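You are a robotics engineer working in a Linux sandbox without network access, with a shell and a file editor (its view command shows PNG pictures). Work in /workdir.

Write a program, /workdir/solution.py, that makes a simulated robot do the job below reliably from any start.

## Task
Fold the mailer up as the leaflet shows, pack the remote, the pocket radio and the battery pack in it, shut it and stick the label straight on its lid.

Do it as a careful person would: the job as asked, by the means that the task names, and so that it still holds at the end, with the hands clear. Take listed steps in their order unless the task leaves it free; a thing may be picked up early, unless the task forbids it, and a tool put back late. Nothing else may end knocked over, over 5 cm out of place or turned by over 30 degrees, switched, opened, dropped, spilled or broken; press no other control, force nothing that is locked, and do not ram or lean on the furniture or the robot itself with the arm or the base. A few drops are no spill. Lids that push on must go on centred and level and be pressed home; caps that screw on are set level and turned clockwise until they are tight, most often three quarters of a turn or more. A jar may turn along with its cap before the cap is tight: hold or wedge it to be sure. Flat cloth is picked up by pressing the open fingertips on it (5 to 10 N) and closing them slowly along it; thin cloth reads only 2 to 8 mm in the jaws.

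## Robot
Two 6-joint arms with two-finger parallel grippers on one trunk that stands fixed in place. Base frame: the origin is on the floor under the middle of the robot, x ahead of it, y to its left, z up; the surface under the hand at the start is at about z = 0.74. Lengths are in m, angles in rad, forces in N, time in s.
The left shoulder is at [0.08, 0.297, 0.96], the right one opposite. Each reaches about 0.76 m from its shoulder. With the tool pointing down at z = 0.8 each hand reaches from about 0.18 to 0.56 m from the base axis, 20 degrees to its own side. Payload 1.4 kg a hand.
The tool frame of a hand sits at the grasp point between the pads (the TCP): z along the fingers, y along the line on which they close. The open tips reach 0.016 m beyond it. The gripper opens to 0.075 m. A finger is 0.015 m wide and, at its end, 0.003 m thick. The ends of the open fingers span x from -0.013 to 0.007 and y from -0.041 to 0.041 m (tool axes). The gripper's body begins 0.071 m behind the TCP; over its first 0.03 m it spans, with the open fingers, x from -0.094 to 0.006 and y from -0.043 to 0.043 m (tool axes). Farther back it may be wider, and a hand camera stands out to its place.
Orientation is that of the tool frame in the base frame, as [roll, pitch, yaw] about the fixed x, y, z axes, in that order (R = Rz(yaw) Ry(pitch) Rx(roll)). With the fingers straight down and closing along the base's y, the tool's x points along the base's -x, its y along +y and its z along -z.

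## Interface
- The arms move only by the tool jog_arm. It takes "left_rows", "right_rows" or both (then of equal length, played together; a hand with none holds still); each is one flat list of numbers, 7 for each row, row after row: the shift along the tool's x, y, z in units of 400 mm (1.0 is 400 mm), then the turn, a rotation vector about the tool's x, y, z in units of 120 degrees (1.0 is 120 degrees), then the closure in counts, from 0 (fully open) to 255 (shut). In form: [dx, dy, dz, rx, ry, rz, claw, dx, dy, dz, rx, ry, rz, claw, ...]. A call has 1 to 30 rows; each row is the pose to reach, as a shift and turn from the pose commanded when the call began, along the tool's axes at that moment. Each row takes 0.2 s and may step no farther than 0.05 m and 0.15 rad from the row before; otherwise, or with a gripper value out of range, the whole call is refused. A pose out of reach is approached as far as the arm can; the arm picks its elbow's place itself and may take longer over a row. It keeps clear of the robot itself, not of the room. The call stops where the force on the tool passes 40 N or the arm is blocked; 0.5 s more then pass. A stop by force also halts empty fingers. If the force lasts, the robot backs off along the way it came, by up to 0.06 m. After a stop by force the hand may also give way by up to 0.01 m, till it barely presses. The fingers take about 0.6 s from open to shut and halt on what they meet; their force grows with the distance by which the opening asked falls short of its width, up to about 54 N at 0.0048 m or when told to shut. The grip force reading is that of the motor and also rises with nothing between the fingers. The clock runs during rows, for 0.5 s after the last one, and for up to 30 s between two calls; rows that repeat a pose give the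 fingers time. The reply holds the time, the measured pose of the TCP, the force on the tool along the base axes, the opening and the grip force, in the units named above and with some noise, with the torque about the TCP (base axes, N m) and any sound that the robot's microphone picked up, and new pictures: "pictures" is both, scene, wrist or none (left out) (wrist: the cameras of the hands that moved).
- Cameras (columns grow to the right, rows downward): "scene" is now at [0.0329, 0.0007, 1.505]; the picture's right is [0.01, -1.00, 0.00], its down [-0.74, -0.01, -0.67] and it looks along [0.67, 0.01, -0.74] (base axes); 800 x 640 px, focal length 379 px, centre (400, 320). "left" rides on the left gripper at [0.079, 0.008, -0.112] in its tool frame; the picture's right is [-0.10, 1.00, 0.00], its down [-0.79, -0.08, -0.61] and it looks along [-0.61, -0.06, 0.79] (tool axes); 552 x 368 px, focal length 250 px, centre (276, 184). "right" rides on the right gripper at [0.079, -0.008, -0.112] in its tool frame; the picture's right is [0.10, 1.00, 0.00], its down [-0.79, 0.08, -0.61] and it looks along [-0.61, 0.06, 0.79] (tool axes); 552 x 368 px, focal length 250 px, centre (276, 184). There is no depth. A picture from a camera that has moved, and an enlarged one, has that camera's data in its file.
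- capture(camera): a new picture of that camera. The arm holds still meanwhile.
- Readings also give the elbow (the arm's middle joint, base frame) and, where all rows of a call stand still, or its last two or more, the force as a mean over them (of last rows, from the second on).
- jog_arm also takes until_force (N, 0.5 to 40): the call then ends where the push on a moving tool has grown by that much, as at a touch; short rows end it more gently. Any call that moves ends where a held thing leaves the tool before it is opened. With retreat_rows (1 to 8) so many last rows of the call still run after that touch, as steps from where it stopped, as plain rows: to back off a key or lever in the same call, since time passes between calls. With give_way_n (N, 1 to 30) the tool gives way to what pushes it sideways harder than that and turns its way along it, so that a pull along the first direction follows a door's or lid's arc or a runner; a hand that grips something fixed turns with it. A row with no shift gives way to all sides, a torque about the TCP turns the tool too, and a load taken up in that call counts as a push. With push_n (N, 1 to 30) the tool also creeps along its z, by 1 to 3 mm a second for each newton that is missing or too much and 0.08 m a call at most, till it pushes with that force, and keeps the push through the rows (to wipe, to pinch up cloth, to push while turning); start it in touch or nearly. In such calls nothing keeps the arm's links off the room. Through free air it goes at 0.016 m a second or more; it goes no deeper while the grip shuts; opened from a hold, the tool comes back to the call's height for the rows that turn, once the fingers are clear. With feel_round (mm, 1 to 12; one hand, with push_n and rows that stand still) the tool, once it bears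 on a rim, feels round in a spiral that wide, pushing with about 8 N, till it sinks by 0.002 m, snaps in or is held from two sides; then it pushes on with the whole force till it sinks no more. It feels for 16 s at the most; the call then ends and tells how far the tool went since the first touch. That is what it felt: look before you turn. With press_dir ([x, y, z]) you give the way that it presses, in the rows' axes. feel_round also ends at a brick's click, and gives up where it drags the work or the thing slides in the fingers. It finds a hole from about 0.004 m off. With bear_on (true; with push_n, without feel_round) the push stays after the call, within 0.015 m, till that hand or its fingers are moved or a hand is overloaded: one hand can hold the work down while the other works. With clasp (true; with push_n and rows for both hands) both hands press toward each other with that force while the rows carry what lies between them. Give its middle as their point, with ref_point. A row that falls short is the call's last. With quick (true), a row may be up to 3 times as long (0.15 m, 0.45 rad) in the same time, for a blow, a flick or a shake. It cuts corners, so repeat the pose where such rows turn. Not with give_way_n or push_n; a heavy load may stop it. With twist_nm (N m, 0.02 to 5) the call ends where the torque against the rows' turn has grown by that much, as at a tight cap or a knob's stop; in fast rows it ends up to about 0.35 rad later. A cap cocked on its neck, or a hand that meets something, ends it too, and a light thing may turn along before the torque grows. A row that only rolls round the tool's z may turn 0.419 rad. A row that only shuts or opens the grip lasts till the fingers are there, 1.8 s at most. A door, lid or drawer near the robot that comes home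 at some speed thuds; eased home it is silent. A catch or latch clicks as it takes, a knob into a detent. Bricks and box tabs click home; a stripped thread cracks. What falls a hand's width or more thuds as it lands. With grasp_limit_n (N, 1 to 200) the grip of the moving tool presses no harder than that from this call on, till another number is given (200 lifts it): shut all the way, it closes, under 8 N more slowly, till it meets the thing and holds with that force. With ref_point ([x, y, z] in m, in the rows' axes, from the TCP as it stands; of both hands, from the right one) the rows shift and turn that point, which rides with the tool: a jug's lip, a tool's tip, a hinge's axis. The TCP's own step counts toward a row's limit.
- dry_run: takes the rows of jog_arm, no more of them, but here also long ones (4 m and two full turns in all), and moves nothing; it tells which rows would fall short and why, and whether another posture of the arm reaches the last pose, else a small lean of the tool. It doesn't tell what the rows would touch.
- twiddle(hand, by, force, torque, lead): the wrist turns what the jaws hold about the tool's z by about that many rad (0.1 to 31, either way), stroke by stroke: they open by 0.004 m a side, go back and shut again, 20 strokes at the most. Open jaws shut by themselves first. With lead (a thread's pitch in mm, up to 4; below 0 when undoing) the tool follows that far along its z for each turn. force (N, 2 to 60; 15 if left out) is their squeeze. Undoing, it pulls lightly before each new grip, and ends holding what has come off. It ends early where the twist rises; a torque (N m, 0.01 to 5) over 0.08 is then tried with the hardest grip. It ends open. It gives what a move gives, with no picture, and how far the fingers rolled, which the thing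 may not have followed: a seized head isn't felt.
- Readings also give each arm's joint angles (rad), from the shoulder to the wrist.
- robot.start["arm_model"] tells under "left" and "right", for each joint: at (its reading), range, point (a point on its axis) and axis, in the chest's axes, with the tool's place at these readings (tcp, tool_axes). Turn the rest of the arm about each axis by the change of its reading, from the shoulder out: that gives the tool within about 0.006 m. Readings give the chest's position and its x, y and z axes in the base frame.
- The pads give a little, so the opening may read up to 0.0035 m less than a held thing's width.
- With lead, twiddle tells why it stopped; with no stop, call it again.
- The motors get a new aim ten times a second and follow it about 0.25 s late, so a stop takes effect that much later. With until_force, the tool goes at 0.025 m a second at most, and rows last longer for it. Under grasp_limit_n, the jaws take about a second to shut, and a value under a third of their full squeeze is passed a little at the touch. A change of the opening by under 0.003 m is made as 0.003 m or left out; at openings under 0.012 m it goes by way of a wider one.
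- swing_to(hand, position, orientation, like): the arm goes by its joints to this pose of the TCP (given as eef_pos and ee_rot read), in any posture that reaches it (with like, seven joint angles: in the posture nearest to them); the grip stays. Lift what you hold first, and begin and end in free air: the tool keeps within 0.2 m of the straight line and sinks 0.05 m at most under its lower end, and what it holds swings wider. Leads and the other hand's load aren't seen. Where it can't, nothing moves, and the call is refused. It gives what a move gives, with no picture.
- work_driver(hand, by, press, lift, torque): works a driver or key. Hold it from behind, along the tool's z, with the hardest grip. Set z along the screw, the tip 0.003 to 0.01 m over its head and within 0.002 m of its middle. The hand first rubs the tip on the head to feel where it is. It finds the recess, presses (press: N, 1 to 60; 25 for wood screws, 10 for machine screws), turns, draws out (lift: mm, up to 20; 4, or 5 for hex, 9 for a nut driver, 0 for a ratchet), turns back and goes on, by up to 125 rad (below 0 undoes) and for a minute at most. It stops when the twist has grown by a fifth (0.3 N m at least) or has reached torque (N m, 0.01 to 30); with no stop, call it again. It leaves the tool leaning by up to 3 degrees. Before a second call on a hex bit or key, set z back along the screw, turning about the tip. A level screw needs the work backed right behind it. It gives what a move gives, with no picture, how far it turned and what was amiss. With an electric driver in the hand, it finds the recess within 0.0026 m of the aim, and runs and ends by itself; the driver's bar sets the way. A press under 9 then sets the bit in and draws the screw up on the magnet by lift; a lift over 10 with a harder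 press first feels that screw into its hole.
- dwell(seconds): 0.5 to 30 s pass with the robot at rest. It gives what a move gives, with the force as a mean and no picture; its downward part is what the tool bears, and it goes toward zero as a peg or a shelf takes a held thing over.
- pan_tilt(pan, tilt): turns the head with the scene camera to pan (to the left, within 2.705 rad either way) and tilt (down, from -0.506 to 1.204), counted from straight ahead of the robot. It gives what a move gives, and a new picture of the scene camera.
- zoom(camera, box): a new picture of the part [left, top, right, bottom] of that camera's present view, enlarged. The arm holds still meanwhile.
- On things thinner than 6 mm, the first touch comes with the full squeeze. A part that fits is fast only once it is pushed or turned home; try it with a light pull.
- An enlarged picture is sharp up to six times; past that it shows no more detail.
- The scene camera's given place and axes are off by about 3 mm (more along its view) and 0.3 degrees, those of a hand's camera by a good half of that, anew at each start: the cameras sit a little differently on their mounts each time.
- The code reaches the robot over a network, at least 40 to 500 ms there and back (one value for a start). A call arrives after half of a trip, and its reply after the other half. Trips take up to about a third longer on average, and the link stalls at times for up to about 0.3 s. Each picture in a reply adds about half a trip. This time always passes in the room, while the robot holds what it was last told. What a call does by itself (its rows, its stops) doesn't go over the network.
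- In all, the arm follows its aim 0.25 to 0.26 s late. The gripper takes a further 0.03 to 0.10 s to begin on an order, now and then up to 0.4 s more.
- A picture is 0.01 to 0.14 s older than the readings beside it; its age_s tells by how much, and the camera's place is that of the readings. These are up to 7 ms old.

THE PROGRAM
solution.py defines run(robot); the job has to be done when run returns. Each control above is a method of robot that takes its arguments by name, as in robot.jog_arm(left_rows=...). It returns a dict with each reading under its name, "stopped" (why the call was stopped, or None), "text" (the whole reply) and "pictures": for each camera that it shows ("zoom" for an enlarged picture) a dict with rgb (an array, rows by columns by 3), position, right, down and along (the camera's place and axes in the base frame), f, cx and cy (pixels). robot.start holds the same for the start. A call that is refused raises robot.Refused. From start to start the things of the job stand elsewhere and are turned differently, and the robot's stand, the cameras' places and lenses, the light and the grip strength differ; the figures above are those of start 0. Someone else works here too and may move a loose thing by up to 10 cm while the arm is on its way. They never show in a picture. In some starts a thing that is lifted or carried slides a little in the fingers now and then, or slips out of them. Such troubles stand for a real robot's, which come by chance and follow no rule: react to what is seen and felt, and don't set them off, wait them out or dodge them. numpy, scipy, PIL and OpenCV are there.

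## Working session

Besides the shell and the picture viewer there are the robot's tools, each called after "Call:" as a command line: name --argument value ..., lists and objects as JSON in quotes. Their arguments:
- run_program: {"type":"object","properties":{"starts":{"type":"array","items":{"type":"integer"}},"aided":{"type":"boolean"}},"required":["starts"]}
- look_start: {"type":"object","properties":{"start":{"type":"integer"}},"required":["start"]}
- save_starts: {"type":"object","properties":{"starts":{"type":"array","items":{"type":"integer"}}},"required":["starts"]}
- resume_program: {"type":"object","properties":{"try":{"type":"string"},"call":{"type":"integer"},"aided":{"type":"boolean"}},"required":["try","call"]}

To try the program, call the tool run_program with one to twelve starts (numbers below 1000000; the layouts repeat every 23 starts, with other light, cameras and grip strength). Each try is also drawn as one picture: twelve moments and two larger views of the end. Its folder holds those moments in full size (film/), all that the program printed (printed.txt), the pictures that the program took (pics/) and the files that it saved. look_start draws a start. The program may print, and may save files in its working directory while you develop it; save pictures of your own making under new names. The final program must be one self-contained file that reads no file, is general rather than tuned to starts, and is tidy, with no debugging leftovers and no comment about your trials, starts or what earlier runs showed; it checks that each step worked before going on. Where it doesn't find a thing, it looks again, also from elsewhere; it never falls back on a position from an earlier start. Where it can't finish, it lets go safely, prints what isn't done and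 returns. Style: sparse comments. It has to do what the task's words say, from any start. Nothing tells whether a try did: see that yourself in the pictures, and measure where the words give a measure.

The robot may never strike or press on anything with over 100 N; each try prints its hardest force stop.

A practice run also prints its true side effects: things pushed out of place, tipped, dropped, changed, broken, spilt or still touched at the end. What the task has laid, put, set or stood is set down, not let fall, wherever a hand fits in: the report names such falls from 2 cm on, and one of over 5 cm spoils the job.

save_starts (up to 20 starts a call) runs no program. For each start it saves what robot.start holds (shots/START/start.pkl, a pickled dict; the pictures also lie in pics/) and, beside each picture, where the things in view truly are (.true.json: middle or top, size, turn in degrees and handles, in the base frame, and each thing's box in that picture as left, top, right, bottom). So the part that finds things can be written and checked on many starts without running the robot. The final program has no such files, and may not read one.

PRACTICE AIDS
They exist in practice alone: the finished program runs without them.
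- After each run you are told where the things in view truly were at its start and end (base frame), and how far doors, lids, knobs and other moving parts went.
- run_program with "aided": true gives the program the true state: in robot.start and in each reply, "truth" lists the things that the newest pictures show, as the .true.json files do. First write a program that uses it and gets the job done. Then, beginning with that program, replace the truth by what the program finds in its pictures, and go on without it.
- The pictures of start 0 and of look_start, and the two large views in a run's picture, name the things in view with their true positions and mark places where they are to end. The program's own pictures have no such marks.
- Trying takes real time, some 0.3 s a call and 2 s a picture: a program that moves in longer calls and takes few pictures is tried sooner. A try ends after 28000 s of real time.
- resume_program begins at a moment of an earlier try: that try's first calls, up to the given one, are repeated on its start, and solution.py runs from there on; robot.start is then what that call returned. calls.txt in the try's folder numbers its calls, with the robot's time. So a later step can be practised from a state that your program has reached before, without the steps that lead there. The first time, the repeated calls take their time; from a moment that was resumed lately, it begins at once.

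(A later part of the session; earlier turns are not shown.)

```bash
cd /workdir; cat src/d_see.py src/e_survey.py src/f_plan.py src/f_slide.py
```

```text
# ---------------------------------------------------------------- seeing
def tints(view):
    """Brownness, log brightness, and a brownness that blurs evenly across edges."""
    if not hasattr(view, 'tints'):
        im = cv2.GaussianBlur(view.rgb.astype(np.float32), (0, 0), 0.8)
        total = im.sum(2) + 20
        warm = im[..., 0] - im[..., 2]
        view.tints = warm / total, np.log(total), warm / np.percentile(total[::4, ::4], 85)
    return view.tints


def robot_mask(view, arms, grow=5):
    """Where the arms and hands lie in a picture."""
    mask = np.zeros((view.h, view.w), np.uint8)
    ball = np.array([unit(p) for p in np.array(np.meshgrid(*[[-1, 0, 1]] * 3)).reshape(3, -1).T if p.any()])
    for arm in arms:
        T = arm.now
        joints = apply(arm.stand(arm.error), arm.chain.frames(arm.q + arm.error[6:])[1])
        hulls = [apply(T, h) for h in hand_hulls(arm.gap)]
        if np.linalg.norm(view.T[:3, 3] - apply(T, arm.camera[:3, 3])) < 0.03:
            hulls = hulls[:5]
        else:
            hulls += [np.vstack([joints[i] + r * ball, joints[j] + r * ball])
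                      for i, j, r in ((1, 2, 0.055), (2, 3, 0.06), (3, 4, 0.055), (4, 5, 0.055))]
        for hull in hulls:
            hull = hull[apply(inv(view.T), hull)[:, 2] > 0.015]
            if len(hull) > 2:
                cv2.fillConvexPoly(mask, cv2.convexHull(np.clip(view.project(hull), -9000, 9000).astype(np.int32)), 1)
    return cv2.dilate(mask, np.ones((2 * grow + 1,) * 2, np.uint8)).astype(np.float32)


def flat_outline():
    P, N = (np.vstack([r[i][r[2]] for r in RIMS.values()]) for i in (0, 1))
    keep = ~np.any([inside(p[3], (P + 0.006 * N)[:, :2]) for p in PANELS.values()], 0) & (abs(P[:, 0]) < 0.238)
    P, N = list(P[keep]), list(N[keep])
    for sx in (-1, 1):
        for y in (-0.053, -0.010, 0.0, 0.010, 0.053):
            P, N = P + [vec(sx * 0.2386, y, 0)], N + [vec(sx, 0, 0)]
    return np.array(P), np.array(N)


FLAT = flat_outline()


def edge_search(view, image, uv, n, reach, mask):
    """Strongest fall of `image` along each normal: its offset and its strength."""
    s = np.arange(-reach, reach + 0.1, 0.5)
    U = uv[:, None] + n[:, None] * s[:, None]
    g = view.sample(image, U - n[:, None]) - view.sample(image, U + n[:, None])
    g *= (view.sample(mask, U) < 0.01) & (U > 3).all(-1) & (U < [view.w - 4, view.h - 4]).all(-1)
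    g *= (view.sample(mask, uv[:, None]) < 0.01) & (uv > 3).all(1)[:, None] & (uv < [view.w - 4, view.h - 4]).all(1)[:, None]
    best = g.max(1)
    w = np.maximum(g - 0.5 * best[:, None], 0) * (abs(s - s[g.argmax(1)][:, None]) < 2.1) + 1e-9
    return (w * s).sum(1) / w.sum(1), best


def image_normals(view, P, along, out, T=None):
    uv = view.project(P, T)
    t = view.project(P + 0.001 * along, T) - uv
    n = np.c_[t[:, 1], -t[:, 0]] / (np.linalg.norm(t, axis=1)[:, None] + 1e-9)
    return uv, n * np.where(((view.project(P + 0.001 * out, T) - uv) * n).sum(1) < 0, -1, 1)[:, None]


def camera_from_blank(view, B, mask, reaches, doubt):
    """The camera's pose that fits the flat blank's outline; also its covariance and the share that fits."""
    P, N = apply(B, FLAT[0] + [0, 0, CARD]), FLAT[1] @ B[:3, :3].T
    T = view.T
    for reach in reaches:
        E = P - np.outer(((T[:3, 3] - P) * N).sum(1) > 0, UP * CARD / 4)
        uv, n = image_normals(view, E, np.cross(UP, N), N, T)
        offset, strength = edge_search(view, tints(view)[2], uv, n, reach, mask)
        ok = (strength > 0.03) & (apply(inv(T), E)[:, 2] > 0.03)
        if ok.sum() < 30:
            return T, np.eye(6), 0.0
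        E, goal, n = E[ok], (uv + n * offset[:, None])[ok], n[ok]

        def misfit(x):
            moved = T @ pose(rot(x[:3]), x[3:6])
            D = inv(view.T) @ moved
            return np.r_[((view.project(E, moved) - goal) * n).sum(1) + x[6],
                         rotvec(D[:3, :3]) / doubt[0], D[:3, 3] / doubt[1], x[6] / 0.15]
        fit = least_squares(misfit, np.zeros(7), loss='cauchy', f_scale=max(0.7, reach / 6), max_nfev=15)
        T = T @ pose(rot(fit.x[:3]), fit.x[3:6])
    return T, np.linalg.inv(fit.jac.T @ fit.jac)[:6, :6], np.mean(abs(fit.fun[:-7]) < 1.2)


def top_view(view, image, z, step):
    """Resample a picture on a level plane; rows run along the base's x, columns along its y."""
    x, y = np.meshgrid(np.arange(0.0, 0.95, step), np.arange(-0.75, 0.85, step), indexing='ij')
    uv = view.project(np.stack([x, y, np.full_like(x, z)], -1)).astype(np.float32)
    return cv2.remap(image, uv[..., 0], uv[..., 1], cv2.INTER_LINEAR), lambda r, c: vec(r * step, c * step - 0.75)


def flat_pose(x, y, yaw):
    return pose(rot([0, 0, yaw]), (x, y, TABLE))


def yaw_of(T):
    return np.arctan2(T[1, 0], T[0, 0])


def find_blank(view, mask):
    """Rough pose of the flat blank, by matching its shape with the brown in the picture."""
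    step, half = 0.004, 90
    brown = tints(view)[0]
    score, place = top_view(view, (np.clip((brown - 0.10) / 0.04, -1, 1) * (1 - mask)).astype(np.float32), TABLE, step)
    score = cv2.copyMakeBorder(score, half, half, half, half, cv2.BORDER_CONSTANT, value=0)
    best = (-1, None)
    for yaw in rad(np.arange(0, 360, 3)):
        shape = np.zeros((2 * half + 1,) * 2, np.uint8)
        for panel in PANELS.values():
            cv2.fillPoly(shape, [np.round((panel[3] @ rot([0, 0, yaw])[:2, :2].T)[:, ::-1] / step + half).astype(np.int32)], 1)
        template = 2.0 * shape - cv2.dilate(shape, np.ones((9, 9), np.uint8))
        _, value, _, (c, r) = cv2.minMaxLoc(cv2.matchTemplate(score, template.astype(np.float32), cv2.TM_CCORR))
        best = max(best, (value / abs(template).sum(), flat_pose(*place(r, c), yaw)), key=lambda b: b[0])
    return best[1] if best[0] > 0.4 else None


def find_fingertips(arm, views):
    """Where the open fingertips show in a hand camera, from pictures with different backgrounds."""
    bright = np.percentile([v.rgb.astype(np.float32).sum(2) for v in views], 75, axis=0).astype(np.float32)
    found = []
    for s in (-1, 1):
        point = vec(0.006, s * (arm.gap / 2 + 0.001), 0.0145)
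        grid = np.stack(np.meshgrid(np.arange(-12, 12, 0.2), np.arange(-9, 12, 0.2)), -1) + views[0].project(point, arm.mount)
        patch = views[0].sample(bright, grid)
        dark = patch < (np.percentile(patch[-15:], 10) + np.median(patch[:10])) / 2
        _, labels = cv2.connectedComponents(dark.astype(np.uint8))
        finger = labels == np.bincount(labels[-1][dark[-1]], minlength=1).argmax()
        top = np.argmax(finger.sum(1) >= 8)
        if 0 < top < 90:
            found.append((point, vec(grid[top:top + 5][finger[top:top + 5], 0].mean(), grid[top, 0, 1])))
    return [(point, (uv - views[0].c) / views[0].f) for point, uv in found]


# ---------------------------------------------------------------- getting ready
def rest_pose(arm):
    return tool_at(vec(0.2, arm.side * (0.47 if arm.side > 0 else 0.42), 0.98), -UP, vec(-1, -0.8 * arm.side, 0))


def corners(B, angles):
    F = panel_frames(B, angles)
    return np.vstack([apply(F[n], np.c_[p[3], np.zeros(len(p[3]))]) for n, p in PANELS.items()])


def azimuth_from(arm, point):
    d = point - arm.chain.point[0]
    return np.degrees(np.arctan2(d[1], d[0]))


class Job:
    def __init__(self, robot):
        self.bot = Robot(robot)
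        self.left, self.right = self.bot.arms
        self.B, self.angles, self.things = None, {}, {}

    def at(self, x, y, z):
        """A point given in mm in the mailer's frame."""
        return apply(self.B, vec(x, y, z) / 1000)

    def way(self, *d):
        """A vector given along the mailer's axes."""
        return self.B[:3, :3] @ vec(*d)

    def on(self, panel, x, y, z, **angles):
        """Where a point of the flat blank is now, or at the given angles; in mm in the mailer's frame."""
        return apply(panel_frames(np.eye(4), {**self.angles, **angles})[panel], vec(x, y, z) / 1000) * 1000

    def normal(self, panel, **angles):
        return panel_frames(self.B, {**self.angles, **angles})[panel][:3, 2]

    def half_width(self, s):
        return 105 if self.angles.get('outer' + 'LR'[s > 0], 0) > 30 else 238

    def tool(self, tip, azimuth, tilt, roll=0.0):
        """Tool pose in the mailer's frame; at roll 0 the camera trails under the hand, at 90 it is on its left."""
        T = tool_at(vec(*tip) / 1000, heading(azimuth, tilt), heading(azimuth, tilt - 90))
        return self.B @ T @ pose(rot([0, 0, rad(roll)]))

    def tip_of(self, arm):
        return apply(inv(self.B), arm.tip) * 1000

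    def park(self, *arms):
        self.bot.travel({a: rest_pose(a) for a in arms or self.bot.arms})

    def survey(self):
        """Find the blank, and level the head camera on it."""
        bot = self.bot
        self.park()
        for target in (vec(0.44, 0, TABLE), vec(0.44, 0.25, TABLE), vec(0.44, -0.25, TABLE)):
            view = bot.turn_head(target)
            B = find_blank(view, robot_mask(view, bot.arms))
            if B is None:
                continue
            view = bot.overview(corners(B, {}))
            mask = robot_mask(view, bot.arms, 15)
            T, _, share = camera_from_blank(view, B, mask, (40, 25, 15, 8, 4, 3), (0.1, 0.1))
            if share > 0.6:
                seen = view.T @ inv(T) @ B
                self.B = flat_pose(*view.on_plane(view.project(seen[:3, 3]), TABLE)[:2], yaw_of(seen))
                bot.head_fix = self.B @ inv(seen)
                print('blank', self.B[:3, 3], np.degrees(yaw_of(self.B)), 'fix', seen[:3, 3] - self.B[:3, 3], np.degrees(rotvec(bot.head_fix[:3, :3])), share)
                return
        raise Trouble('the flat mailer was not found')

    def sight(self, arm, view, reaches, doubt):
        T, cov, share = camera_from_blank(view, self.B, robot_mask(view, self.bot.arms, 8), reaches, doubt)
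        if share > 0.75:
            cov = cov + np.diag([0.002 ** 2] * 3 + [0.0005 ** 2] * 3)
            return arm.q, T, np.linalg.cholesky(np.linalg.inv(cov)).T

    def learn_arm(self, arm):
        """Look at the blank from several postures and fit the arm's errors."""
        bot, views = self.bot, []
        middle = apply(self.B, [0, 0.05, 0]) * 0.5 + vec(0.4, 0, TABLE) * 0.5
        for dx, dy, z, tilt, swing, roll in ((-0.04, 0.10, 0.95, 0, 0, 0), (0.02, 0.02, 0.90, 15, 15, 50), (0.03, -0.06, 0.87, 30, 0, 85),
                                             (-0.08, -0.04, 0.85, 10, -25, 30), (-0.09, 0.08, 0.86, 10, -30, -40),
                                             (0.0, 0.05, 0.85, 25, 10, -85), (0.06, 0.11, 0.88, 20, -20, -45), (-0.02, 0.0, 0.92, 12, 20, 0)):
            tip = vec(middle[0] + dx, middle[1] + arm.side * dy, z)
            azimuth = azimuth_from(arm, tip)
            reach = np.linalg.norm((tip - arm.chain.point[0])[:2])
            out = heading(azimuth, 90)
            along = rot(out * rad(swing * arm.side)) @ heading(azimuth, max(tilt, 250 * (reach - 0.44)))
            T = tool_at(tip, along, -out) @ pose(rot([0, 0, rad(roll * arm.side)]))
            T = arm.true(arm.joints_for(T, arm.chain.at, 0.08)[0])
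            view = bot.hand_view(arm, bot.travel({arm: (T, OPEN)}, pictures='wrist'))
            views.append(view)
            sight = self.sight(arm, view, (36, 28, 20, 12, 8, 5, 3) if len(arm.sights) < 2 else (12, 8, 5, 3), (0.2, 0.03))
            if sight:
                arm.sights.append(sight)
                arm.calibrate()
        arm.fingertips = find_fingertips(arm, views)
        misfit = arm.calibrate()
        print(arm.hand, len(arm.sights), len(arm.fingertips), 'rms', misfit.std(), 'base', arm.error[:6] * 1e3, np.degrees(arm.error[6:]), 'cam', (inv(arm.mount) @ arm.camera)[:3, 3] * 1e3)
        if len(arm.sights) < 4:
            raise Trouble(f'the {arm.hand} hand camera did not see the mailer')

    def get_ready(self):
        self.survey()
        for arm in self.bot.arms:
            self.learn_arm(arm)
            self.park(arm)


# ---------------------------------------------------------------- finding room for the hands
def other(job, arm):
    return job.right if arm is job.left else job.left


def blocks(job, angles=None):
    return FIXED + list(job.things.values()) + panel_blocks(job.B, {**job.angles, **(angles or {})})


def choose(job, arm, stroke, ranges, states=None, gap=0.0, avoid=None, name=''):
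    """The arguments of `stroke`, out of all in `ranges`, whose poses are in reach and have most room.

    The first value of each range is the one liked best. `states` gives the panels' angles at each pose."""
    index = np.array(list(np.ndindex(*map(len, ranges))))
    options = [[r[i] for r, i in zip(ranges, row)] for row in index]
    q, miss = arm.joints_for(np.array([stroke(*o) for o in options]), arm.chain.at)
    slack = arm.slack(q).min(1)
    ok = np.flatnonzero((miss.max(1) < 0.001) & (slack > 0.03))
    if not len(ok):
        raise Trouble(f'the {arm.hand} arm cannot reach {name}')
    balls = arm.balls(q[ok], gap)
    room = np.min([(gap_to_blocks(balls[:, k], blocks(job, state)) - ROOM).min(1)
                   for k, state in enumerate(states or [None] * q.shape[1])], 0)
    if avoid is not None:
        room = np.minimum(room, [gap_to_balls(b, avoid).min() - 0.012 for b in balls])
    score = np.minimum(room, 0) * 3 + np.minimum(room, 0.012) + 0.02 * np.minimum(slack[ok], 0.3) - 0.0007 * index[ok].sum(1)
    best = score.argmax()
    print('  choose', name, arm.hand, options[ok[best]], 'room %.0f slack %.2f' % (room[best] * 1e3, slack[ok[best]]))
    return options[ok[best]], balls[best]


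def go(job, arm, T, claw=None, **options):
    """Take a hand to a pose by a way that is clear of everything."""
    goal, miss = arm.joints_for(T, arm.chain.at)
    job.bot.note_miss(arm, miss, -1)
    claw = arm.claw if claw is None else claw
    near, beside = blocks(job), other(job, arm)
    beside = beside.balls(beside.q, beside.gap)
    gaps = [gap_for(arm.claw), gap_for(claw)]

    def clearance(balls):
        return np.minimum(gap_to_blocks(balls, near), gap_to_balls(balls, beside))
    ends = np.array([arm.aim_q, goal])
    at_ends = [arm.balls(q, g) for q, g in zip(ends, gaps)]
    at_ends = [(b[:, :3], clearance(b)) for b in at_ends]

    def judge(vias):
        route = np.concatenate([np.broadcast_to(ends[0], (len(vias), 1, 6)), vias, np.broadcast_to(goal, (len(vias), 1, 6))], 1)
        Q = np.concatenate([np.linspace(route[:, k], route[:, k + 1], n, axis=1)[:, 1:] for k, n in enumerate((8, 17, 8))], 1)
        lack = 0
        for part, gap in [(slice(0, 16), gaps[0]), (slice(7, None), gaps[1])] if gaps[0] != gaps[1] else [(slice(None), gaps[0])]:
            balls = arm.balls(Q[:, part], gap)
            P = balls[..., :3]
            wanted = np.minimum(0.022, np.minimum(*[c - 0.002 + 0.15 * np.linalg.norm(P - p, axis=-1) for p, c in at_ends]))
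            stride = np.linalg.norm(np.gradient(P, axis=1), axis=-1)
            lack = np.maximum(lack, (wanted + np.maximum(stride / 2 - 0.012, 0) - clearance(balls)).max((1, 2)))
        return lack, abs(np.diff(route, axis=1)).max(2).sum(1)
    raised = [arm.joints_for(np.array([shifted(arm.true(q), h * UP) for q in ends]), ends, 0.1)[0] for h in (0.03, 0.06, 0.1, 0.16)]
    vias = np.array([np.linspace(*ends, 6)[[1, 4]]] + raised + [[a[0], b[1]] for a in raised for b in raised])
    dice = np.random.default_rng(0)
    for spread in (0.3, 0.2, 0.3, 0.12, 0.2, 0.08, 0.05, 0):
        lack, length = judge(vias)
        order = np.argsort(lack + 0.002 * length)
        if lack[order[0]] < 0.002 or not spread:
            break
        best = vias[order[:4]]
        vias = np.concatenate([best, np.repeat(best, 20, 0) + dice.normal(0, spread, (80, 2, 6)) * [0.6, 0.6, 0.8, 1, 1, 1]])
        vias = np.clip(vias, arm.chain.range[:, 0] + 0.05, arm.chain.range[:, 1] - 0.05)
    if lack[order[0]] > 0.003:
        print('  go', arm.hand, 'lack %.0f' % (lack[order[0]] * 1e3), 'ends', [round(c.min() * 1e3) for _, c in at_ends])
    if lack[order[0]] > 0.02:
        raise Trouble(f'the {arm.hand} hand found no clear way')
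    a, b = vias[order[0]]
    return job.bot.glide({arm: [(a, arm.claw), ((a + b) / 2, claw), (b, claw), (goal, claw)]}, **options)


def go_both(job, goals):
    """Take the hands to their (pose, claw), the one first whose goal is free."""
    def room(arm):
        T, claw = goals[arm]
        beside = other(job, arm)
        return gap_to_balls(arm.balls(arm.joints_for(T, arm.chain.at)[0], gap_for(claw)), beside.balls(beside.q, beside.gap)).min()
    order = sorted(goals, key=room, reverse=True)
    if room(order[0]) < 0.01:
        go(job, other(job, order[0]), rest_pose(other(job, order[0])))
    for arm in order:
        go(job, arm, *goals[arm])


# ---------------------------------------------------------------- laying the blank straight
WORK_X, WORK_YAW = 0.39, -np.pi / 2


def outline_gap(B, obstacles, points=FLAT[0][::4]):
    """For points on the blank's outline, the gap to the nearest obstacle."""
    P = apply(B, points) + 0.004 * UP
    return gap_to_blocks(np.c_[P, np.zeros(len(P))], obstacles)


def work_place(job):
    """Where the blank is folded: square before the robot, as far left as the feeder asks."""
    for y in np.arange(0.0, 0.2, 0.01):
        B = flat_pose(WORK_X, y, WORK_YAW)
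        if outline_gap(B, [job.things['feeder']]).min() > 0.045:
            break
    return B


def slide_route(job, goal):
    """Poses of the blank from here to the goal that keep clear of what must stay in place."""
    obstacles = FIXED[1:] + [job.things[n] for n in ('feeder', 'leaflet') if n in job.things]
    turn = wrap(yaw_of(goal) - yaw_of(job.B))
    n = int(max(abs(turn) / rad(8), apart(job.B, goal)[0] / 0.03)) + 2
    straight, yaws = np.linspace(job.B[:2, 3], goal[:2, 3], n + 1), yaw_of(job.B) + np.linspace(0, turn, n + 1)

    def poses(x):
        return [flat_pose(*p, yaw) for p, yaw in zip(straight + np.pad(x.reshape(-1, 2), ((1, 1), (0, 0))), yaws)]

    def misfit(x):
        lack = [np.linalg.norm(np.maximum(0.025 - outline_gap(B, obstacles), 0)) for B in poses(x)[1:-1]]
        return np.r_[lack, 0.5 * np.diff(np.pad(x.reshape(-1, 2), ((1, 1), (0, 0))), axis=0).ravel()]
    return poses(least_squares(misfit, np.zeros(2 * n - 2), max_nfev=15).x)


def pointing(arm, tip):
    """A pose that points down at the tip, leaning as the arm's reach asks."""
    azimuth, reach = azimuth_from(arm, tip), np.linalg.norm((tip - arm.chain.point[0])[:2])
    tilt = max(0.0, 250 * (reach - 0.43))
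    return tool_at(tip, heading(azimuth, tilt), heading(azimuth, tilt - 90))


def slide_grips(job, route):
    """Two points of the blank by which the hands can take it farthest along the route, and how far."""
    grid = np.stack(np.meshgrid(np.arange(-0.22, 0.23, 0.02), np.arange(-0.1, 0.3, 0.02)), -1).reshape(-1, 2)
    grid = grid[np.any([inside(p[3], grid) for p in PANELS.values()], 0)]
    grid = np.c_[grid, np.zeros(len(grid))]
    grid = grid[np.linalg.norm(grid[:, None] - FLAT[0], axis=2).min(1) > 0.024]
    P = np.array([apply(B, grid) for B in route])
    free = gap_to_blocks(np.concatenate([P + 0.07 * UP, np.full(P.shape[:2] + (1,), 0.075)], 2), [job.things['feeder']]) > 0
    reach = [np.linalg.norm((P - a.chain.point[0])[..., :2], axis=2) for a in job.bot.arms]
    good = [free & (r < 0.52) & (P[..., 0] > 0.3) & (a.side * P[..., 1] > -0.06) for a, r in zip(job.bot.arms, reach)]
    steps = np.cumprod(good[0][:, :, None] & good[1][:, None] & (P[:, :, None, 1] - P[:, None, :, 1] > 0.17), 0).sum(0)
    span = np.minimum(np.linalg.norm(grid[:, None] - grid, axis=2), 0.34)
    i, j = np.unravel_index(np.argmax(steps + 10 * span - 10 * (reach[0].max(0)[:, None] + reach[1].max(0)).clip(0.86)), steps.shape)
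    if steps[i, j] < 2:
        raise Trouble('the hands cannot slide the mailer')
    return dict(zip(job.bot.arms, grid[[i, j]] + CARD * UP)), route[:steps[i, j]]


def slide_blank(job, goal):
    """Both hands press lightly on the blank and take it to the goal, stroke by stroke."""
    bot = job.bot
    for _ in range(9):
        distance, turn = apart(job.B, goal)
        if distance < 0.01 and turn < rad(3):
            return
        grips, route = slide_grips(job, slide_route(job, goal))
        print('slide', {a.hand: g for a, g in grips.items()}, len(route), route[-1][:2, 3], np.degrees(yaw_of(route[-1])))
        ways = {a: np.array([apply(B, g) for B in route]) for a, g in grips.items()}

        def press(arm, tip, force, along=vec(0, 0, 0)):
            return arm.pressing(pointing(arm, tip), force * (0.5 * along - UP))
        go_both(job, {a: (pointing(a, P[0] + 0.025 * UP), SHUT) for a, P in ways.items()})
        bot.move({a: [press(a, P[0] + 0.005 * UP, 0), press(a, P[0], 6)] for a, P in ways.items()}, speed=0.08)
        for a in ways: say(job, a, 'down')
        bot.move({a: [press(a, p, 6, d / (np.linalg.norm(d) + 0.001)) for p, d in zip(P, np.diff(P, axis=0, prepend=[2 * P[0] - P[1]]))]
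                  for a, P in ways.items()}, speed=0.08)
        for a in ways: say(job, a, 'slid'); print('   lag', (ways[a][-1] - a.tip) * 1e3)
        bot.move({a: [press(a, a.tip, 1), pointing(a, a.tip + 0.03 * UP)] for a in ways})
        job.B = route[-1]
        job.look()
    raise Trouble('the mailer could not be laid straight')
```

```bash
cd /workdir; cat src/g_fold.py src/x_dev.py tmp/e27.py tmp/fake.py build.py
```

```text
# ---------------------------------------------------------------- holding the mailer
def sin(degrees):
    return np.sin(rad(degrees))


def cos(degrees):
    return np.cos(rad(degrees))


def side_of(job, arm):
    """The sign of the mailer's x on this arm's side, and the letter of the panels there."""
    return (-1, 'L') if arm is job.left else (1, 'R')


def inward(job, arm, tip, azimuth, tilt, roll=0.0):
    """A pose written for the right hand; the left hand gets its mirror image."""
    if arm is job.left:
        return job.tool((-tip[0], tip[1], tip[2]), 180 - azimuth, tilt, -roll)
    return job.tool(tip, azimuth, tilt, roll)


def by_finger(job, T, gap, toward):
    """Shift a pose so that the open finger on the given side is where the shut tips were."""
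    return shifted(T, -np.sign(T[:3, 1] @ job.way(*toward)) * gap / 2 * T[:3, 1])


def hold_down(job, arm, xs, ys, azimuths, avoid, states, claw=SHUT, tilts=(35, 20, 45, 10), rolls=(0, 180, -30, 30, -60, 60, -90, 90), first=None):
    """Press the card on the table, clear of the other hand's stroke; that hand goes to `first` meanwhile."""
    def stroke(x, y, *turn):
        return [inward(job, arm, (x, y, 5), *turn)] * len(states)
    option, _ = choose(job, arm, stroke, (xs, ys, azimuths, tilts, rolls), states, gap_for(claw), avoid, 'a place to hold the mailer')
    arm.held = stroke(*option)[0]
    go_both(job, {arm: (shifted(arm.held, 0.025 * UP), claw), **({other(job, arm): first} if first else {})})
    job.bot.move({arm: [shifted(arm.held, 0.007 * UP), arm.pressing(arm.held, -2 * UP), arm.pressing(arm.held, -17 * UP)]}, speed=0.1)
    say(job, arm, 'hold')


def let_go(job, arm, lift=0.025):
    job.bot.move({arm: [arm.held, shifted(arm.held, lift * UP)]})


def clamp_pose(job, arm, out, z):
    return inward(job, arm, (20, -64 - out, z), 180, 30)


def clamp(job, arm):
    """Take the front wall by its faces, stand it upright and press it on the table."""
    out = 33 * cos(job.angles['front'])
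    go(job, arm, clamp_pose(job, arm, out, 85), OPEN)
    job.bot.move({arm: [clamp_pose(job, arm, out, 14), (clamp_pose(job, arm, out, 11), claw_for(0.045))]})
    job.bot.move({arm: (clamp_pose(job, arm, 0, 10), SHUT)}, speed=0.02, rest=6, grasp_limit_n=35)
    say(job, arm, f'clamped {arm.gap}')
    if not 0.0005 < arm.gap < 0.007:
        raise Trouble('the front wall is not in the fingers')
    arm.held = clamp_pose(job, arm, 0, 6)
    job.bot.move({arm: arm.pressing(arm.held, -15 * UP)}, speed=0.1)
    job.angles['front'] = 89


def unclamp(job, arm):
    job.bot.move({arm: clamp_pose(job, arm, 0, 11)})
    job.bot.grip({arm: OPEN}, grasp_limit_n=200)
    job.bot.move({arm: [clamp_pose(job, arm, 8, 20), clamp_pose(job, arm, 8, 85)]})


# ---------------------------------------------------------------- folding
def front_edge(angle):
    return vec(-64 - 65.3 * cos(angle), 65.3 * sin(angle))


def by_corner(job, T, gap, corner, lean):
    """Lean a pose sideways, and shift it so that the corner of its nearer finger is at the given place."""
    R = rot(job.way(0, rad(lean), 0)) @ T[:3, :3]
    return pose(R, job.at(*corner) - R @ vec(0.0065, -np.sign(R[:, 1] @ job.way(0, 1, 0)) * gap / 2, TIP))


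def front_pad(job, arm, angle, tilt, x, lean):
    """One open finger lies against the front wall's edge, its tip reaching under the wall."""
    s, slope = side_of(job, arm)[0], min(tilt, 90 - angle)
    y, z = front_edge(angle) + 14 * vec(sin(slope), -cos(slope))
    return by_corner(job, inward(job, arm, (0, 0, 0), 90, tilt, -90), 0.075, (s * x, y, max(z, 5)), s * lean)


def front_push(job, arm, angle, *option):
    """The aim that drives the wall on; while the edge rides on the pad it is also pushed toward its crease."""
    along, across = np.interp(angle, (10, 25, 60, 140), (1, 7, 7, 5)), np.interp(angle, (10, 18, 35, 55), (2, 5, 5, 0))
    force = job.way(0, along * sin(angle) + across * cos(angle), along * cos(angle) - across * sin(angle))
    return arm.pressing(front_pad(job, arm, angle, *option), force, job.at(side_of(job, arm)[0] * option[1], *front_edge(angle)))


def crease_front(job):
    """One finger presses the base while the other draws the front wall's edge up."""
    bot, arm = job.bot, job.right

    def pinch(x, y, z, tilt):
        return by_corner(job, job.tool((0, 0, 0), 90, tilt, -90), arm.gap, (x, y, z), 0)

    def near_pad():
        return apply(inv(job.B) @ arm.now, [0.0065, -np.sign(arm.now[:3, 1] @ job.way(0, 1, 0)) * arm.gap / 2, TIP]) * 1000

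    def follow_pad():
        job.B = shifted(job.B, job.way(0, near_pad()[1] - edge, 0) / 1000)

    def lifted(angle):
        T = hinge(job.at(0, -64, 1.5), job.way(-1, 0, 0), rad(angle)) @ pinch(x, edge, 0, 3)
        return arm.pressing(T, job.way(0, 1, -20), job.at(x, -60, 3))
    edge = front_edge(job.angles.get('front', 0))[0]
    go(job, arm, pinch(30, -137, 35, 8), OPEN)
    bot.move({arm: pinch(30, -137, 6, 8)})
    bot.settle({arm: pinch(30, -137, 6, 8)}, 0.002, 1)
    bot.move({arm: arm.pressing(pinch(30, -137, 0, 8), -1.5 * UP, job.at(30, -137, 0))}, speed=0.04, rest=1)
    say(job, arm, f'down {near_pad()}')
    for ahead in (3, 8, 13, 18):
        bot.move({arm: arm.pressing(pinch(38 + ahead, edge + ahead, 0, 8), job.way(1.5, 1.5, -1.5), job.at(41, edge, 0))}, speed=0.04)
        say(job, arm, f'touch {near_pad()}')
        if near_pad()[1] > edge + 1.5:
            break
    follow_pad()
    x = near_pad()[0]
    bot.move({arm: [arm.pressing(pinch(x, edge, 0, 3), job.way(0, 0.5, -4)), lifted(0)]}, speed=0.08)
    say(job, arm, f'pressed {near_pad()}')
    bot.move({arm: (lifted(0), claw_for(0.065))}, grasp_limit_n=28, rest=2)
    say(job, arm, f'squeezed {arm.gap} {near_pad()}')
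    follow_pad()
    for part in (((7, 0.062), (14, 0.059), (21, 0.057)), ((28, 0.057), (35, 0.057)), ((42, 0.057), (50, 0.057))):
        bot.move({arm: [(lifted(a), claw_for(g)) for a, g in part]}, speed=0.07)
        say(job, arm, f'lifted {arm.gap} {bot.reply["right_gripper_force"]} {near_pad()}')
        if bot.reply['stopped'] or arm.gap < 0.058:
            break
    bot.wait(2)
    say(job, arm, f'waited {arm.gap}')
    bot.move({arm: (shifted(arm.now, 0.002 * UP), claw_for(0.057))})
    bot.grip({arm: OPEN}, grasp_limit_n=200)
    bot.move({arm: [shifted(arm.aim, job.way(0, -0.012, 0.015)), pinch(x, -150, 70, 0)]})
    job.look(front=26)


def behind_back(x, angle, r, out=0):
    """A point on the outer face of the back wall and lid, r from the crease."""
    return x, 64 + r * cos(angle) + out * sin(angle), r * sin(angle) - out * cos(angle)


def raise_back(job):
    """The right hand rocks the blank on its front crease; the left gets under the lid's wing and lifts."""
    bot, left, right = job.bot, job.left, job.right

    def pad(angle, azimuth, twist, x=-120):
        return by_finger(job, job.tool(behind_back(x, angle, 150), azimuth, 60 + min(angle, 30) / 4, twist * angle - 90), 0.075, (0, 0, -1))
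    arc = (2, 15, 35, 60, 80, 95)
    option, swept = choose(job, left, lambda *o: [pad(a, *o) for a in arc], ((25, 30, 20, 35), (0.4, 0.3, 0.5, 0.2, 0)),
                           [{'back': a + 9} for a in arc], 0.075, name='the lid')
    right.held = job.tool((30, -110, 5), 90, 0, -90)
    go_both(job, {left: (shifted(pad(2, *option, -175), 0.02 * UP), OPEN), right: (shifted(right.held, 0.05 * UP), SHUT)})
    bot.move({right: [shifted(right.held, 0.007 * UP), right.pressing(right.held, -6 * UP)]}, speed=0.1)
    say(job, right, 'seesaw')
    bot.move({left: [pad(2, *option, -175), pad(2, *option)]})
    let_go(job, right, 0.06)
    say(job, left, 'under'); sync()
    hold_down(job, right, (0, 20, 40), (25, 18), (160, 140, 180, 120), swept, [{'back': a + 5} for a in arc])
    bot.move({left: [left.pressing(pad(a, *option), job.way(1, 0, 0) + 3 * job.normal('back', back=a)) for a in (15, 30, 45, 60, 75, 85, 95)]}, speed=0.1)
    say(job, left, 'lifted')
    bot.wait(3)
    bot.move({left: [pad(a, *option) for a in (75, 60, 45, 35)] + [pad(32, *option, -185)]})
    let_go(job, right)
    job.look(back=48)


def overfold_back(job):
    """Push the lid over till the back wall can go no farther, and give the crease time to set."""
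    bot, left, right = job.bot, job.left, job.right
    start = job.angles['back'] - 12

    def tip(angle, turn, x):
        def at(*values):
            return np.interp(angle, (start + 8, 90, 140), values)
        return job.tool(behind_back(at(-120, x, x), angle, at(140, 115, 85), 3), at(22, -20, -20) + turn, at(58, 48, 35), -90)
    arc = np.linspace(start, 142, 5)
    option, swept = choose(job, left, lambda *o: [tip(a, *o) for a in arc], ((0, 8, -8, 16), (-20, -40, 0)),
                           [{'back': a + 14 * (a < 75)} for a in arc], name='the lid')
    hold_down(job, right, (205, 195), (10, -10), (180, 165, 195, 150), swept, [{'back': a} for a in arc], OPEN, rolls=(0, 180),
              first=(shifted(tip(start, *option), job.way(-0.05, 0, 0)), SHUT))
    bot.move({left: [tip(a, *option) for a in np.linspace(start, 135, 8)]})
    say(job, left, '135')
    bot.move({left: left.pressing(tip(145, *option), 7 * job.normal('back', back=140))}, speed=0.05)
    say(job, left, 'pressed')
    bot.wait(10)
    say(job, left, 'held')
    bot.move({left: [tip(a, *option) for a in (135, 125, 112, 100, 90, 78, 66)]})
    let_go(job, right)
    job.look(back=82)


def raise_front(job, arm):
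    """One open finger gets under the creased front wall and pushes it over."""
    bot, holder = job.bot, other(job, arm)
    for last, ys in ((95, (-40, -30)), (140, (10, 20, 0))):
        arc = np.linspace(job.angles['front'] - 6, last, 6)
        states = [{'front': a + 3} for a in arc]
        option, swept = choose(job, arm, lambda *o: [front_pad(job, arm, a, *o) for a in arc], ((20, 15, 10, 25), (35, 20, 50), (0, 10)), states, 0.075, name='the front wall')
        hold_down(job, holder, (30, 50, 70), ys, (180, 200, 160, 220), swept, states,
                  first=(shifted(front_pad(job, arm, arc[0], *option), job.way(0, -0.015, 0.003)), OPEN))
        bot.move({arm: front_pad(job, arm, arc[0], *option), holder: holder.pressing(holder.held, job.way(0, -3, -17))})
        bot.move({arm: [front_push(job, arm, a, *option) for a in np.linspace(arc[0], last, 11)[1:]]}, speed=0.1)
        say(job, arm, f'front {last}')
        bot.wait(4)
        bot.move({arm: [front_pad(job, arm, a, *option) for a in np.linspace(last - 10, 0.55 * last - 18, 5)]})
        let_go(job, holder)
        job.look(front=0.55 * last)


def fold_ear(job, arm, kind):
    s, letter = side_of(job, arm)
    ear, t = kind + letter, -1 if kind == 'fear' else 1

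    def tip(angle, first, last, tilt, roll):
        point = job.on(ear, s * 145, t * 90, -4, **{ear: angle}) * [s, 1, 1]
        return inward(job, arm, point, 180 + t * np.interp(angle, (0, 150), (first, last)), tilt, roll)
    arc, holder = (-15, 0, 30, 60, 90, 120, 145), other(job, arm)
    option, _ = choose(job, arm, lambda *o: [tip(a, *o) for a in arc], ((40, 25, 10, -5), (-20, -35, 0, -50), (45, 35, 55, 63), (90, 45, 0, 135, 180)),
                       [{ear: max(a, 0)} for a in arc], 0, holder.balls(holder.q, 0), 'an ear')
    go(job, arm, tip(-25, *option), SHUT)
    job.bot.move({arm: [arm.pressing(tip(a, *option), (3.5 - a / 100) * job.normal(ear, **{ear: a})) for a in (15, 30, 45, 60, 75, 90, 105, 120, 133, 145)]}, speed=0.12)
    say(job, arm, ear)
    job.bot.wait(5)
    job.bot.move({arm: [tip(a, *option) for a in (135, 120, 100, 80, 60, 45)]})
    job.look(**{ear: 80})


def stand_back(job, arm):
    """Folding the ears lets the back wall sag; push it upright again."""
    holder = other(job, arm)

    def tip(angle, azimuth, tilt, roll, x):
        return inward(job, arm, behind_back(x, angle, 150, 3), azimuth, tilt, roll)
    first = job.angles['back'] - 10
    option, _ = choose(job, arm, lambda *o: [tip(first, *o[:3], 170), tip(first, *o), tip(97, *o)], ((180, 195, 165), (50, 40, 60), (90, 45, 0), (75,)),
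                       [{}, {}, {'back': 92}], 0, holder.balls(holder.q, 0), 'the lid')
    go(job, arm, tip(first, *option[:3], 170), SHUT)
    job.bot.move({arm: [tip(first, *option), tip(101, *option)]}, speed=0.1)
    say(job, arm, 'back upright')
    job.bot.move({arm: [tip(first, *option), tip(first, *option[:3], 170)]}, speed=0.1)
    job.look(back=82)


def raise_side(job, arm):
    """The clamp tips the box so that the finger gets under the side; the finger then lifts the outer wall."""
    bot, holder = job.bot, other(job, arm)
    s, letter = side_of(job, arm)
    outer = 'outer' + letter

    def under(x, z):
        return inward(job, arm, (x, 0, z), 165.5, 58, 90)
    go(job, arm, under(260, 16), SHUT)
    bot.move({holder: [holder.held, hinge(job.at(-s * job.half_width(-s), 0, 0), job.way(0, -s, 0), np.arctan(58 / (238 + job.half_width(-s)))) @ holder.held]})
    say(job, holder, 'tilted')
    bot.move({arm: [under(245, 10), under(210, 10)]}, speed=0.08)
    bot.move({holder: [holder.held, holder.pressing(holder.held, -15 * UP)]}, speed=0.1)
    say(job, arm, 'under')
    bot.move({arm: [arm.pressing(under(x, 10), job.way(-3 * s, 0, 3)) for x in (185, 165, 148)]}, speed=0.08)
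    say(job, arm, 'plough')
    bot.move({arm: [arm.pressing(side_pose(job, arm, a, 0, -18, 58 - a / 4), 6 * job.normal(outer, **{outer: a})) for a in (17, 25, 37, 45, 62, 70, 82, 90)]}, speed=0.1)
    say(job, arm, 'outer up')


def side_pose(job, arm, outer, rolled, r, tilt, gap=0.0):
    """The inner fingertip on the outer face of the side, r beyond the top of the outer wall."""
    tip = job.on('innerR' if r > 0 else 'outerR', 168 + r, 0, -3, outerR=outer, topR=rolled / 2, innerR=rolled / 2)
    return by_finger(job, inward(job, arm, tip, 180 - tilt / 4, tilt, 90), gap, (-side_of(job, arm)[0], 0, 0))


def roll_side(job, arm):
    bot = job.bot
    s, letter = side_of(job, arm)
    for rolled, r, tilt, gap in ((5, 15, 35, 0), (10, 40, 32, 0), (35, 42, 22, 0), (55, 42, 12, 0.02), (75, 42, 3, 0.06), (95, 42, 0, 0.07), (120, 42, 0, 0.06), (140, 42, 0, 0.042)):
        push = 5 * min(1, (150 - rolled) / 40) * job.normal('inner' + letter, **{'outer' + letter: 90, 'top' + letter: 0, 'inner' + letter: rolled})
        bot.move({arm: (arm.pressing(side_pose(job, arm, 90, rolled, r, tilt, gap), push), claw_for(gap))}, speed=0.05)
        say(job, arm, f'roll {rolled}')
        if rolled in (75, 120): look(job, f'roll {rolled}', (s * 80, 0, 50), 0.12)
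    checkpoint(job, 'straddle' + letter)
    bot.move({arm: (inward(job, arm, (100, 0, 22), 180, 0, 90), SHUT)}, speed=0.02, rest=7, grasp_limit_n=40)
    say(job, arm, f'squeezed {arm.gap}')
    look(job, 'squeezed', (s * 80, 0, 50), 0.12)
    bot.grip({arm: claw_for(0.04)}, grasp_limit_n=200)
    bot.move({arm: inward(job, arm, (100, 0, 100), 180, 0, 90)})
    job.look(**{'outer' + letter: 90, 'top' + letter: 90, 'inner' + letter: 90, 'back': 90})


import pickle as _pickle
from PIL import Image as _Image
def save(name, obj):
    _pickle.dump(obj, open(name + '.pkl', 'wb'))
def savepic(name, pic):
    _Image.fromarray(pic['rgb'] if isinstance(pic, dict) else pic).save(name + '.png')
np.set_printoptions(precision=4, suppress=True, linewidth=160)
import base64 as _b64, zlib as _zlib
def checkpoint(job, name):
    bot = job.bot
    def plain(o):
        return {k: v for k, v in o.__dict__.items() if k not in ('robot', 'bot', 'left', 'right', 'arms', 'chain', 'reply', 'head', 'arm', 'view')}
    save('ck_' + name, dict(job=plain(job), bot=plain(bot), arms=[plain(a) for a in bot.arms], chains=[a.chain.__dict__ for a in bot.arms],
                            head={k: v for k, v in bot.head.__dict__.items() if k not in ('rgb', 'tints')}, calls=bot.calls))
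    print('CHECKPOINT', name, 'call', bot.calls, 'clock', bot.reply.get('clock'))
def restore(robot):
    d = _pickle.loads(_zlib.decompress(_b64.b64decode(STATE)))
    def make(cls, dd):
        o = cls.__new__(cls); o.__dict__.update(dd); return o
    job = make(Job, d['job']); bot = job.bot = make(Robot, d['bot']); bot.robot = robot
    bot.arms = tuple(make(Arm, a) for a in d['arms']); bot.left, bot.right = job.left, job.right = bot.arms
    for a, c in zip(bot.arms, d['chains']): a.chain = make(Chain, c)
    bot.head = make(View, d['head']); bot.reply = robot.start
    return job
def truth(reply):
    return {t['name'].replace('mailer ', ''): t for t in reply.get('truth', [])}
def tell(job, reply=None):
    T = truth(reply or job.bot.reply)
    m = T.get('mailer')
    print('   TRUE', m and (m['centre'], m['yaw'], m['tilt']), {n: t['now'] for n, t in T.items() if t.get('now')})
_shots = []
def snap(job, name, size=0.2):
    v = job.bot.overview(apply(job.B, [[x, y, z] for x in (-size, size) for y in (-0.12, 0.15) for z in (0, 0.15)]), 0.0)
    print('SNAP', len(_shots), name); tell(job)
    im = v.rgb.copy(); cv2.putText(im, f'{len(_shots)} {name}', (8, 28), 0, 0.9, (255, 255, 0), 2)
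    _shots.append(cv2.resize(im, (500, 400), interpolation=cv2.INTER_AREA))
    S = _shots + [0 * _shots[0]] * (-len(_shots) % 3)
    savepic('sheet', np.vstack([np.hstack(S[i:i + 3]) for i in range(0, len(S), 3)]))
    save(f'snap{len(_shots) - 1}', dict(view={k: x for k, x in v.__dict__.items() if k != 'tints'}, truth=job.bot.reply.get('truth'), B=job.B,
         arms=[dict(q=a.q, gap=a.gap) for a in job.bot.arms]))
    return v
def st(job, tag=''):
    r = job.bot.reply
    print(tag, *[f"{a.hand[0]} tip {job.tip_of(a).round(1)} aim {(apply(inv(job.B) @ a.aim, [0, 0, TIP]) * 1e3).round(1)} F {a.force} gap {a.gap}" for a in job.bot.arms], r['stopped'] or '',
          [l for l in r['text'].split('\n') if 'sound' in l or 'heard' in l or 'click' in l] or '')
def wsnap(job, arm, name, box=None):
    if box: v = job.bot.call('zoom', camera=arm.hand, box=box)['pictures']['zoom']['rgb']
    else: v = job.bot.hand_view(arm).rgb
    print('SNAP', len(_shots), name); tell(job)
    im = np.zeros((400, 500, 3), np.uint8); im[:333] = cv2.resize(v, (500, 333), interpolation=cv2.INTER_AREA)
    cv2.putText(im, f'{len(_shots)} {name}', (8, 370), 0, 0.9, (255, 255, 0), 2)
    _shots.append(im)
    S = _shots + [0 * _shots[0]] * (-len(_shots) % 3)
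    savepic('sheet', np.vstack([np.hstack(S[i:i + 3]) for i in range(0, len(S), 3)]))
def s1(job, a, tag=''):
    r = job.bot.reply; T = truth(r); m = T.get('mailer')
    print(tag, a.hand[0], job.tip_of(a).round(1), 'aim', (apply(inv(job.B) @ a.aim, [0, 0, TIP]) * 1e3).round(1), 'F', a.force, m and (m['centre'], m['yaw'], m['tilt']), {n: t['now'] for n, t in T.items() if t.get('now')})
def true_B(reply):
    T = truth(reply); m = T.get('mailer')
    if not m: return None
    yaw = rad(m['yaw'])
    return flat_pose(m['centre'][0], m['centre'][1], yaw)
def follow(job):
    """move job.B by what the truth has moved since the first call"""
    now = true_B(job.bot.reply)
    if now is None: return
    if not hasattr(job, 'B_link'): job.B_link = job.B @ inv(now)
    job.B = job.B_link @ now
def finger_pose(job, T, gap, toward):
    """shift T so that the pad on the `toward` (box frame) side has its tip where the shut tip was"""
    s = np.sign(T[:3, 1] @ (job.B[:3, :3] @ vec(*toward)))
    return shifted(T, -s * gap / 2 * T[:3, 1])
_log = []
_call = Robot.call
def _logged(self, name, **args):
    r = _call(self, name, **args)
    if 'left_eef_pos' in r:
        _log.append(dict(n=self.calls, name=name, clock=r.get('clock'), truth=r.get('truth'), stopped=r['stopped'], text=r['text'][-200:],
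                         **{a.hand: dict(q=a.q, order=a.order, aim_q=a.aim_q, lead=a.lead, F=a.force, M=r.get(a.hand + '_ft_torque'), gap=a.gap, grip=r[a.hand + '_gripper_force']) for a in self.arms}))
        save('log', _log)
    return r
Robot.call = _logged
def angles_of(reply):
    short = lambda n: ''.join(w[0] for w in n.split()[:-1]) + '_' + n.split()[-1] if ' ' in n else n
    return {short(n): t['now'] for n, t in truth(reply).items() if abs(t.get('now', 0)) > 0.15}
def say(job, a, tag, point=(0, 0, TIP)):
    r = job.bot.reply; m = truth(r).get('mailer'); at = lambda T: (apply(inv(job.B) @ T, point) * 1e3).round(1)
    print(job.bot.calls, tag, a.hand[0], at(a.now), 'aim', at(a.aim), 'F', (a.force @ job.B[:3, :3]).round(1), m and (*m['centre'][:2], m['yaw'], m['tilt']), angles_of(r), r['stopped'] or '')
def look(job, name, p=(0, 50, 60), s=0.2):
    c = vec(*p) / 1000
    v = job.bot.overview(apply(job.B, [c + s * vec(a, b, 0) for a in (-1, 1) for b in (-1, 1)]), 0.0)
    im = v.rgb.copy(); cv2.putText(im, f'{len(_shots)} {name}', (8, 28), 0, 0.9, (255, 255, 0), 2)
    save(f'snap{len(_shots)}', dict(view={k: x for k, x in v.__dict__.items() if k != 'tints'}, truth=job.bot.reply.get('truth'), B=job.B,
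         arms=[dict(q=a.q, gap=a.gap) for a in job.bot.arms]))
    _shots.append(cv2.resize(im, (450, 360), interpolation=cv2.INTER_AREA))
    S = _shots + [0 * _shots[0]] * (-len(_shots) % 3)
    savepic('sheet', np.vstack([np.hstack(S[i:i + 3]) for i in range(0, len(S), 3)]))
    print(job.bot.calls, 'LOOK', len(_shots) - 1, name, angles_of(job.bot.reply))
def closeup(job, arm, name, point, half=46):
    uv = View(dict(rgb=np.zeros((368, 552, 3)), f=250, cx=276, cy=184, right=[1, 0, 0], down=[0, 1, 0], along=[0, 0, 1], position=[0, 0, 0])).project(vec(*point), arm.camera)
    box = [int(uv[0] - half), int(uv[1] - half * 2 / 3), int(uv[0] + half), int(uv[1] + half * 2 / 3)]
    v = job.bot.call('zoom', camera=arm.hand, box=box)['pictures']['zoom']['rgb']
    im = np.zeros((360, 450, 3), np.uint8); im[:300] = np.clip(cv2.resize(v, (450, 300), interpolation=cv2.INTER_AREA) * 1.5, 0, 255)
    cv2.putText(im, f'{len(_shots)} {name}', (8, 340), 0, 0.8, (255, 255, 0), 2); _shots.append(im)
    S = _shots + [0 * _shots[0]] * (-len(_shots) % 3)
    savepic('sheet', np.vstack([np.hstack(S[i:i + 3]) for i in range(0, len(S), 3)]))
NAMES={'front wall':'front','back wall':'back','lid':'lid','tuck flap':'flap'}
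for _s,_S in (('left','L'),('right','R')):
    for _a,_b in (('front ear','fear'),('back ear','bear'),('lid wing','wing'),('outer wall','outer'),('wall top','top'),('inner wall','inner')): NAMES[_s+' '+_a]=_b+_S
def angles_of(reply):
    return {NAMES[n]:round(t['now']) for n,t in truth(reply).items() if n in NAMES and abs(t.get('now',0))>1.5}
def setup(robot):
    global job,bot,L,R,W
    job=restore(robot)
    bot,L,R=job.bot,job.left,job.right
    W=job.way
    if not getattr(job,'things',None):
        job.things={n:(pose(rot([0,0,rad(a)]),c),vec(*s)/2) for n,c,s,a in (('feeder',(0.622,-0.303,0.777),(0.12,0.118,0.075),-107),
           ('remote',(0.586,0.256,0.748),(0.135,0.04,0.016),99),('radio',(0.322,0.414,0.749),(0.092,0.054,0.018),83),('battery',(0.488,0.218,0.748),(0.048,0.046,0.016),-44))}
    sync()
def sync(**fake):
    follow(job)
    job.angles.update(fake)
    for n,t in truth(bot.reply).items():
        if n in NAMES and 'now' in t: job.angles[NAMES[n]]=t['now']
def _look(job,**expected):
    job.angles.update(expected)
    look(job,' '.join(expected),(0,40,60),0.22); sync()
if not hasattr(Job,'look'): Job.look=_look
def run(robot):
    setup(robot)
    for k in range(3):
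        crease_front(job)
        if job.angles['front']>18: break
    checkpoint(job,'creased')
    if job.angles['front']<12: return
    raise_back(job); checkpoint(job,'back1')
    if job.angles['back']<25: return
    overfold_back(job); checkpoint(job,'back2')
    raise_front(job,L); checkpoint(job,'walls')
"""kinematic dry run of solution.py:  python3 tmp/fake.py"""
import sys,os,pickle,numpy as np
src=open('/workdir/solution.py').read()
os.makedirs('/tmp/fake',exist_ok=True); os.chdir('/tmp/fake')
G={}; exec(src,G); globals().update({k:v for k,v in G.items() if not k.startswith('__')})
class Refused(Exception): pass
class Fake:
    Refused=Refused
    def __init__(s):
        s.start={}; j=restore(s); s.job=j
        s.order={a.hand:a.order.copy() for a in j.bot.arms}; s.q={a.hand:a.q.copy() for a in j.bot.arms}; s.claw={a.hand:a.claw for a in j.bot.arms}
        s.arms={a.hand:a for a in j.bot.arms}; s.t=0; s.n=j.bot.calls; s.log=[]; s.start=s.reply(0)
    def reply(s,dt,pics=()):
        s.t+=dt+0.3; r=dict(clock=s.t,stopped=None,text='',pictures={})
        for h in HANDS:
            T=s.arms[h].chain.frames(s.q[h])[0]
            r[h+'_eef_pos']=T[:3,3].tolist(); r[h+'_ee_rot']=Rotation.from_matrix(T[:3,:3]).as_euler('xyz').tolist()
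            r[h+'_joint angles']=np.insert(s.q[h],2,0).tolist(); r[h+'_finger_gap']=round(0.075*(1-s.claw[h]/255),4); r[h+'_wrist_force']=[0,0,0]; r[h+'_gripper_force']=0
        for k in ('scene','zoom','left','right'):
            r['pictures'][k]=dict(rgb=np.zeros((640,800,3),np.uint8),f=379,cx=400,cy=320,position=[0.03,0,1.5],right=[0,-1,0],down=[-.74,0,-.67],along=[.67,0,-.74])
        return r
    def check(s):
        out=[]
        for h in HANDS:
            a=s.arms[h]; T=a.true(s.q[h]); z=min(apply(T,x)[:,2].min() for x in hand_hulls(0.075*(1-s.claw[h]/255))[1:2]+hand_hulls(0.075*(1-s.claw[h]/255))[3:])
            r=a.chain.range; out+=[(z-TABLE)*1e3,np.minimum(s.q[h]-r[:,0],r[:,1]-s.q[h]).min()]
        A,B=(s.arms[h].balls(s.q[h],0.075*(1-s.claw[h]/255)) for h in HANDS); out+=[1e3*gap_to_balls(A,B).min(),1e3*min(gap_to_blocks(A,FIXED[1:]).min(),gap_to_blocks(B,FIXED[1:]).min())]
        s.log.append((s.n,dict(s.q),dict(s.claw)))
        return out
    def jog_arm(s,**k):
        s.n+=1; rows={h:np.reshape(k[h+'_rows'],(-1,7)) for h in HANDS if h+'_rows' in k}; n=len(next(iter(rows.values()))); assert n<=30
        O=dict(s.order); C=[]
        for i in range(n):
            for h,r in rows.items():
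                T=O[h]@pose(rot(r[i,3:6]*rad(120)),r[i,:3]*0.4); d,a=apart(T,s.order[h])
                if d>0.05 or a>0.15: print('   FAKE refused step',h,i,d,a)
                s.order[h]=T; s.q[h],m=s.arms[h].chain.solve(T,s.q[h]); s.claw[h]=r[i,6]
                if m>0.002: print('   FAKE miss',h,i,m)
            C.append(s.check())
        c=np.min(C,0); bad=min(c[0],c[2])<-75 or min(c[1],c[3])<0.02 or c[4:].min()<2
        if bad or '-v' in sys.argv: print('   call',s.n,'rows',n,'zbody L %.0f R %.0f  jmargin L %.2f R %.2f'%(c[0],c[2],c[1],c[3]),'clear',c[4:].round(0),'<<<<<<' if bad else '')
        return s.reply(0.2*n+0.5)
    def swing_to(s,hand,position,orientation,like):
        s.n+=1; s.order[hand]=pose(Rotation.from_euler('xyz',orientation).as_matrix(),position); q0=s.q[hand]; q1=np.array(like)[Chain.JOINTS]; C=[]
        for t in np.linspace(0,1,12): s.q[hand]=q0+(q1-q0)*t; C.append(s.check())
        print('   call',s.n,'swing',np.min(C,0).round(2)); return s.reply(2)
    def __getattr__(s,name):
        if name.startswith('_'): raise AttributeError
        def f(**k): s.n+=1; return s.reply(k.get('seconds',0))
        return f
f=Fake()
try: G['run'](f)
finally: print('sim time',f.t); pickle.dump(f.log,open('log.pkl','wb'))
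import sys,glob,pickle,base64,zlib
parts=[open(f).read() for f in sorted(glob.glob('src/[a-w]_*.py'))]
if len(sys.argv)>1:
    parts.append(open('src/x_dev.py').read())
    if len(sys.argv)>2:
        raw=open(sys.argv[2],'rb').read(); print('resume at call',pickle.loads(raw)['calls'])
        parts.append('STATE = %r\n'%base64.b64encode(zlib.compress(raw)))
    parts.append(open(sys.argv[1]).read())
s=''.join(parts); compile(s,'solution.py','exec'); open('solution.py','w').write(s)
```

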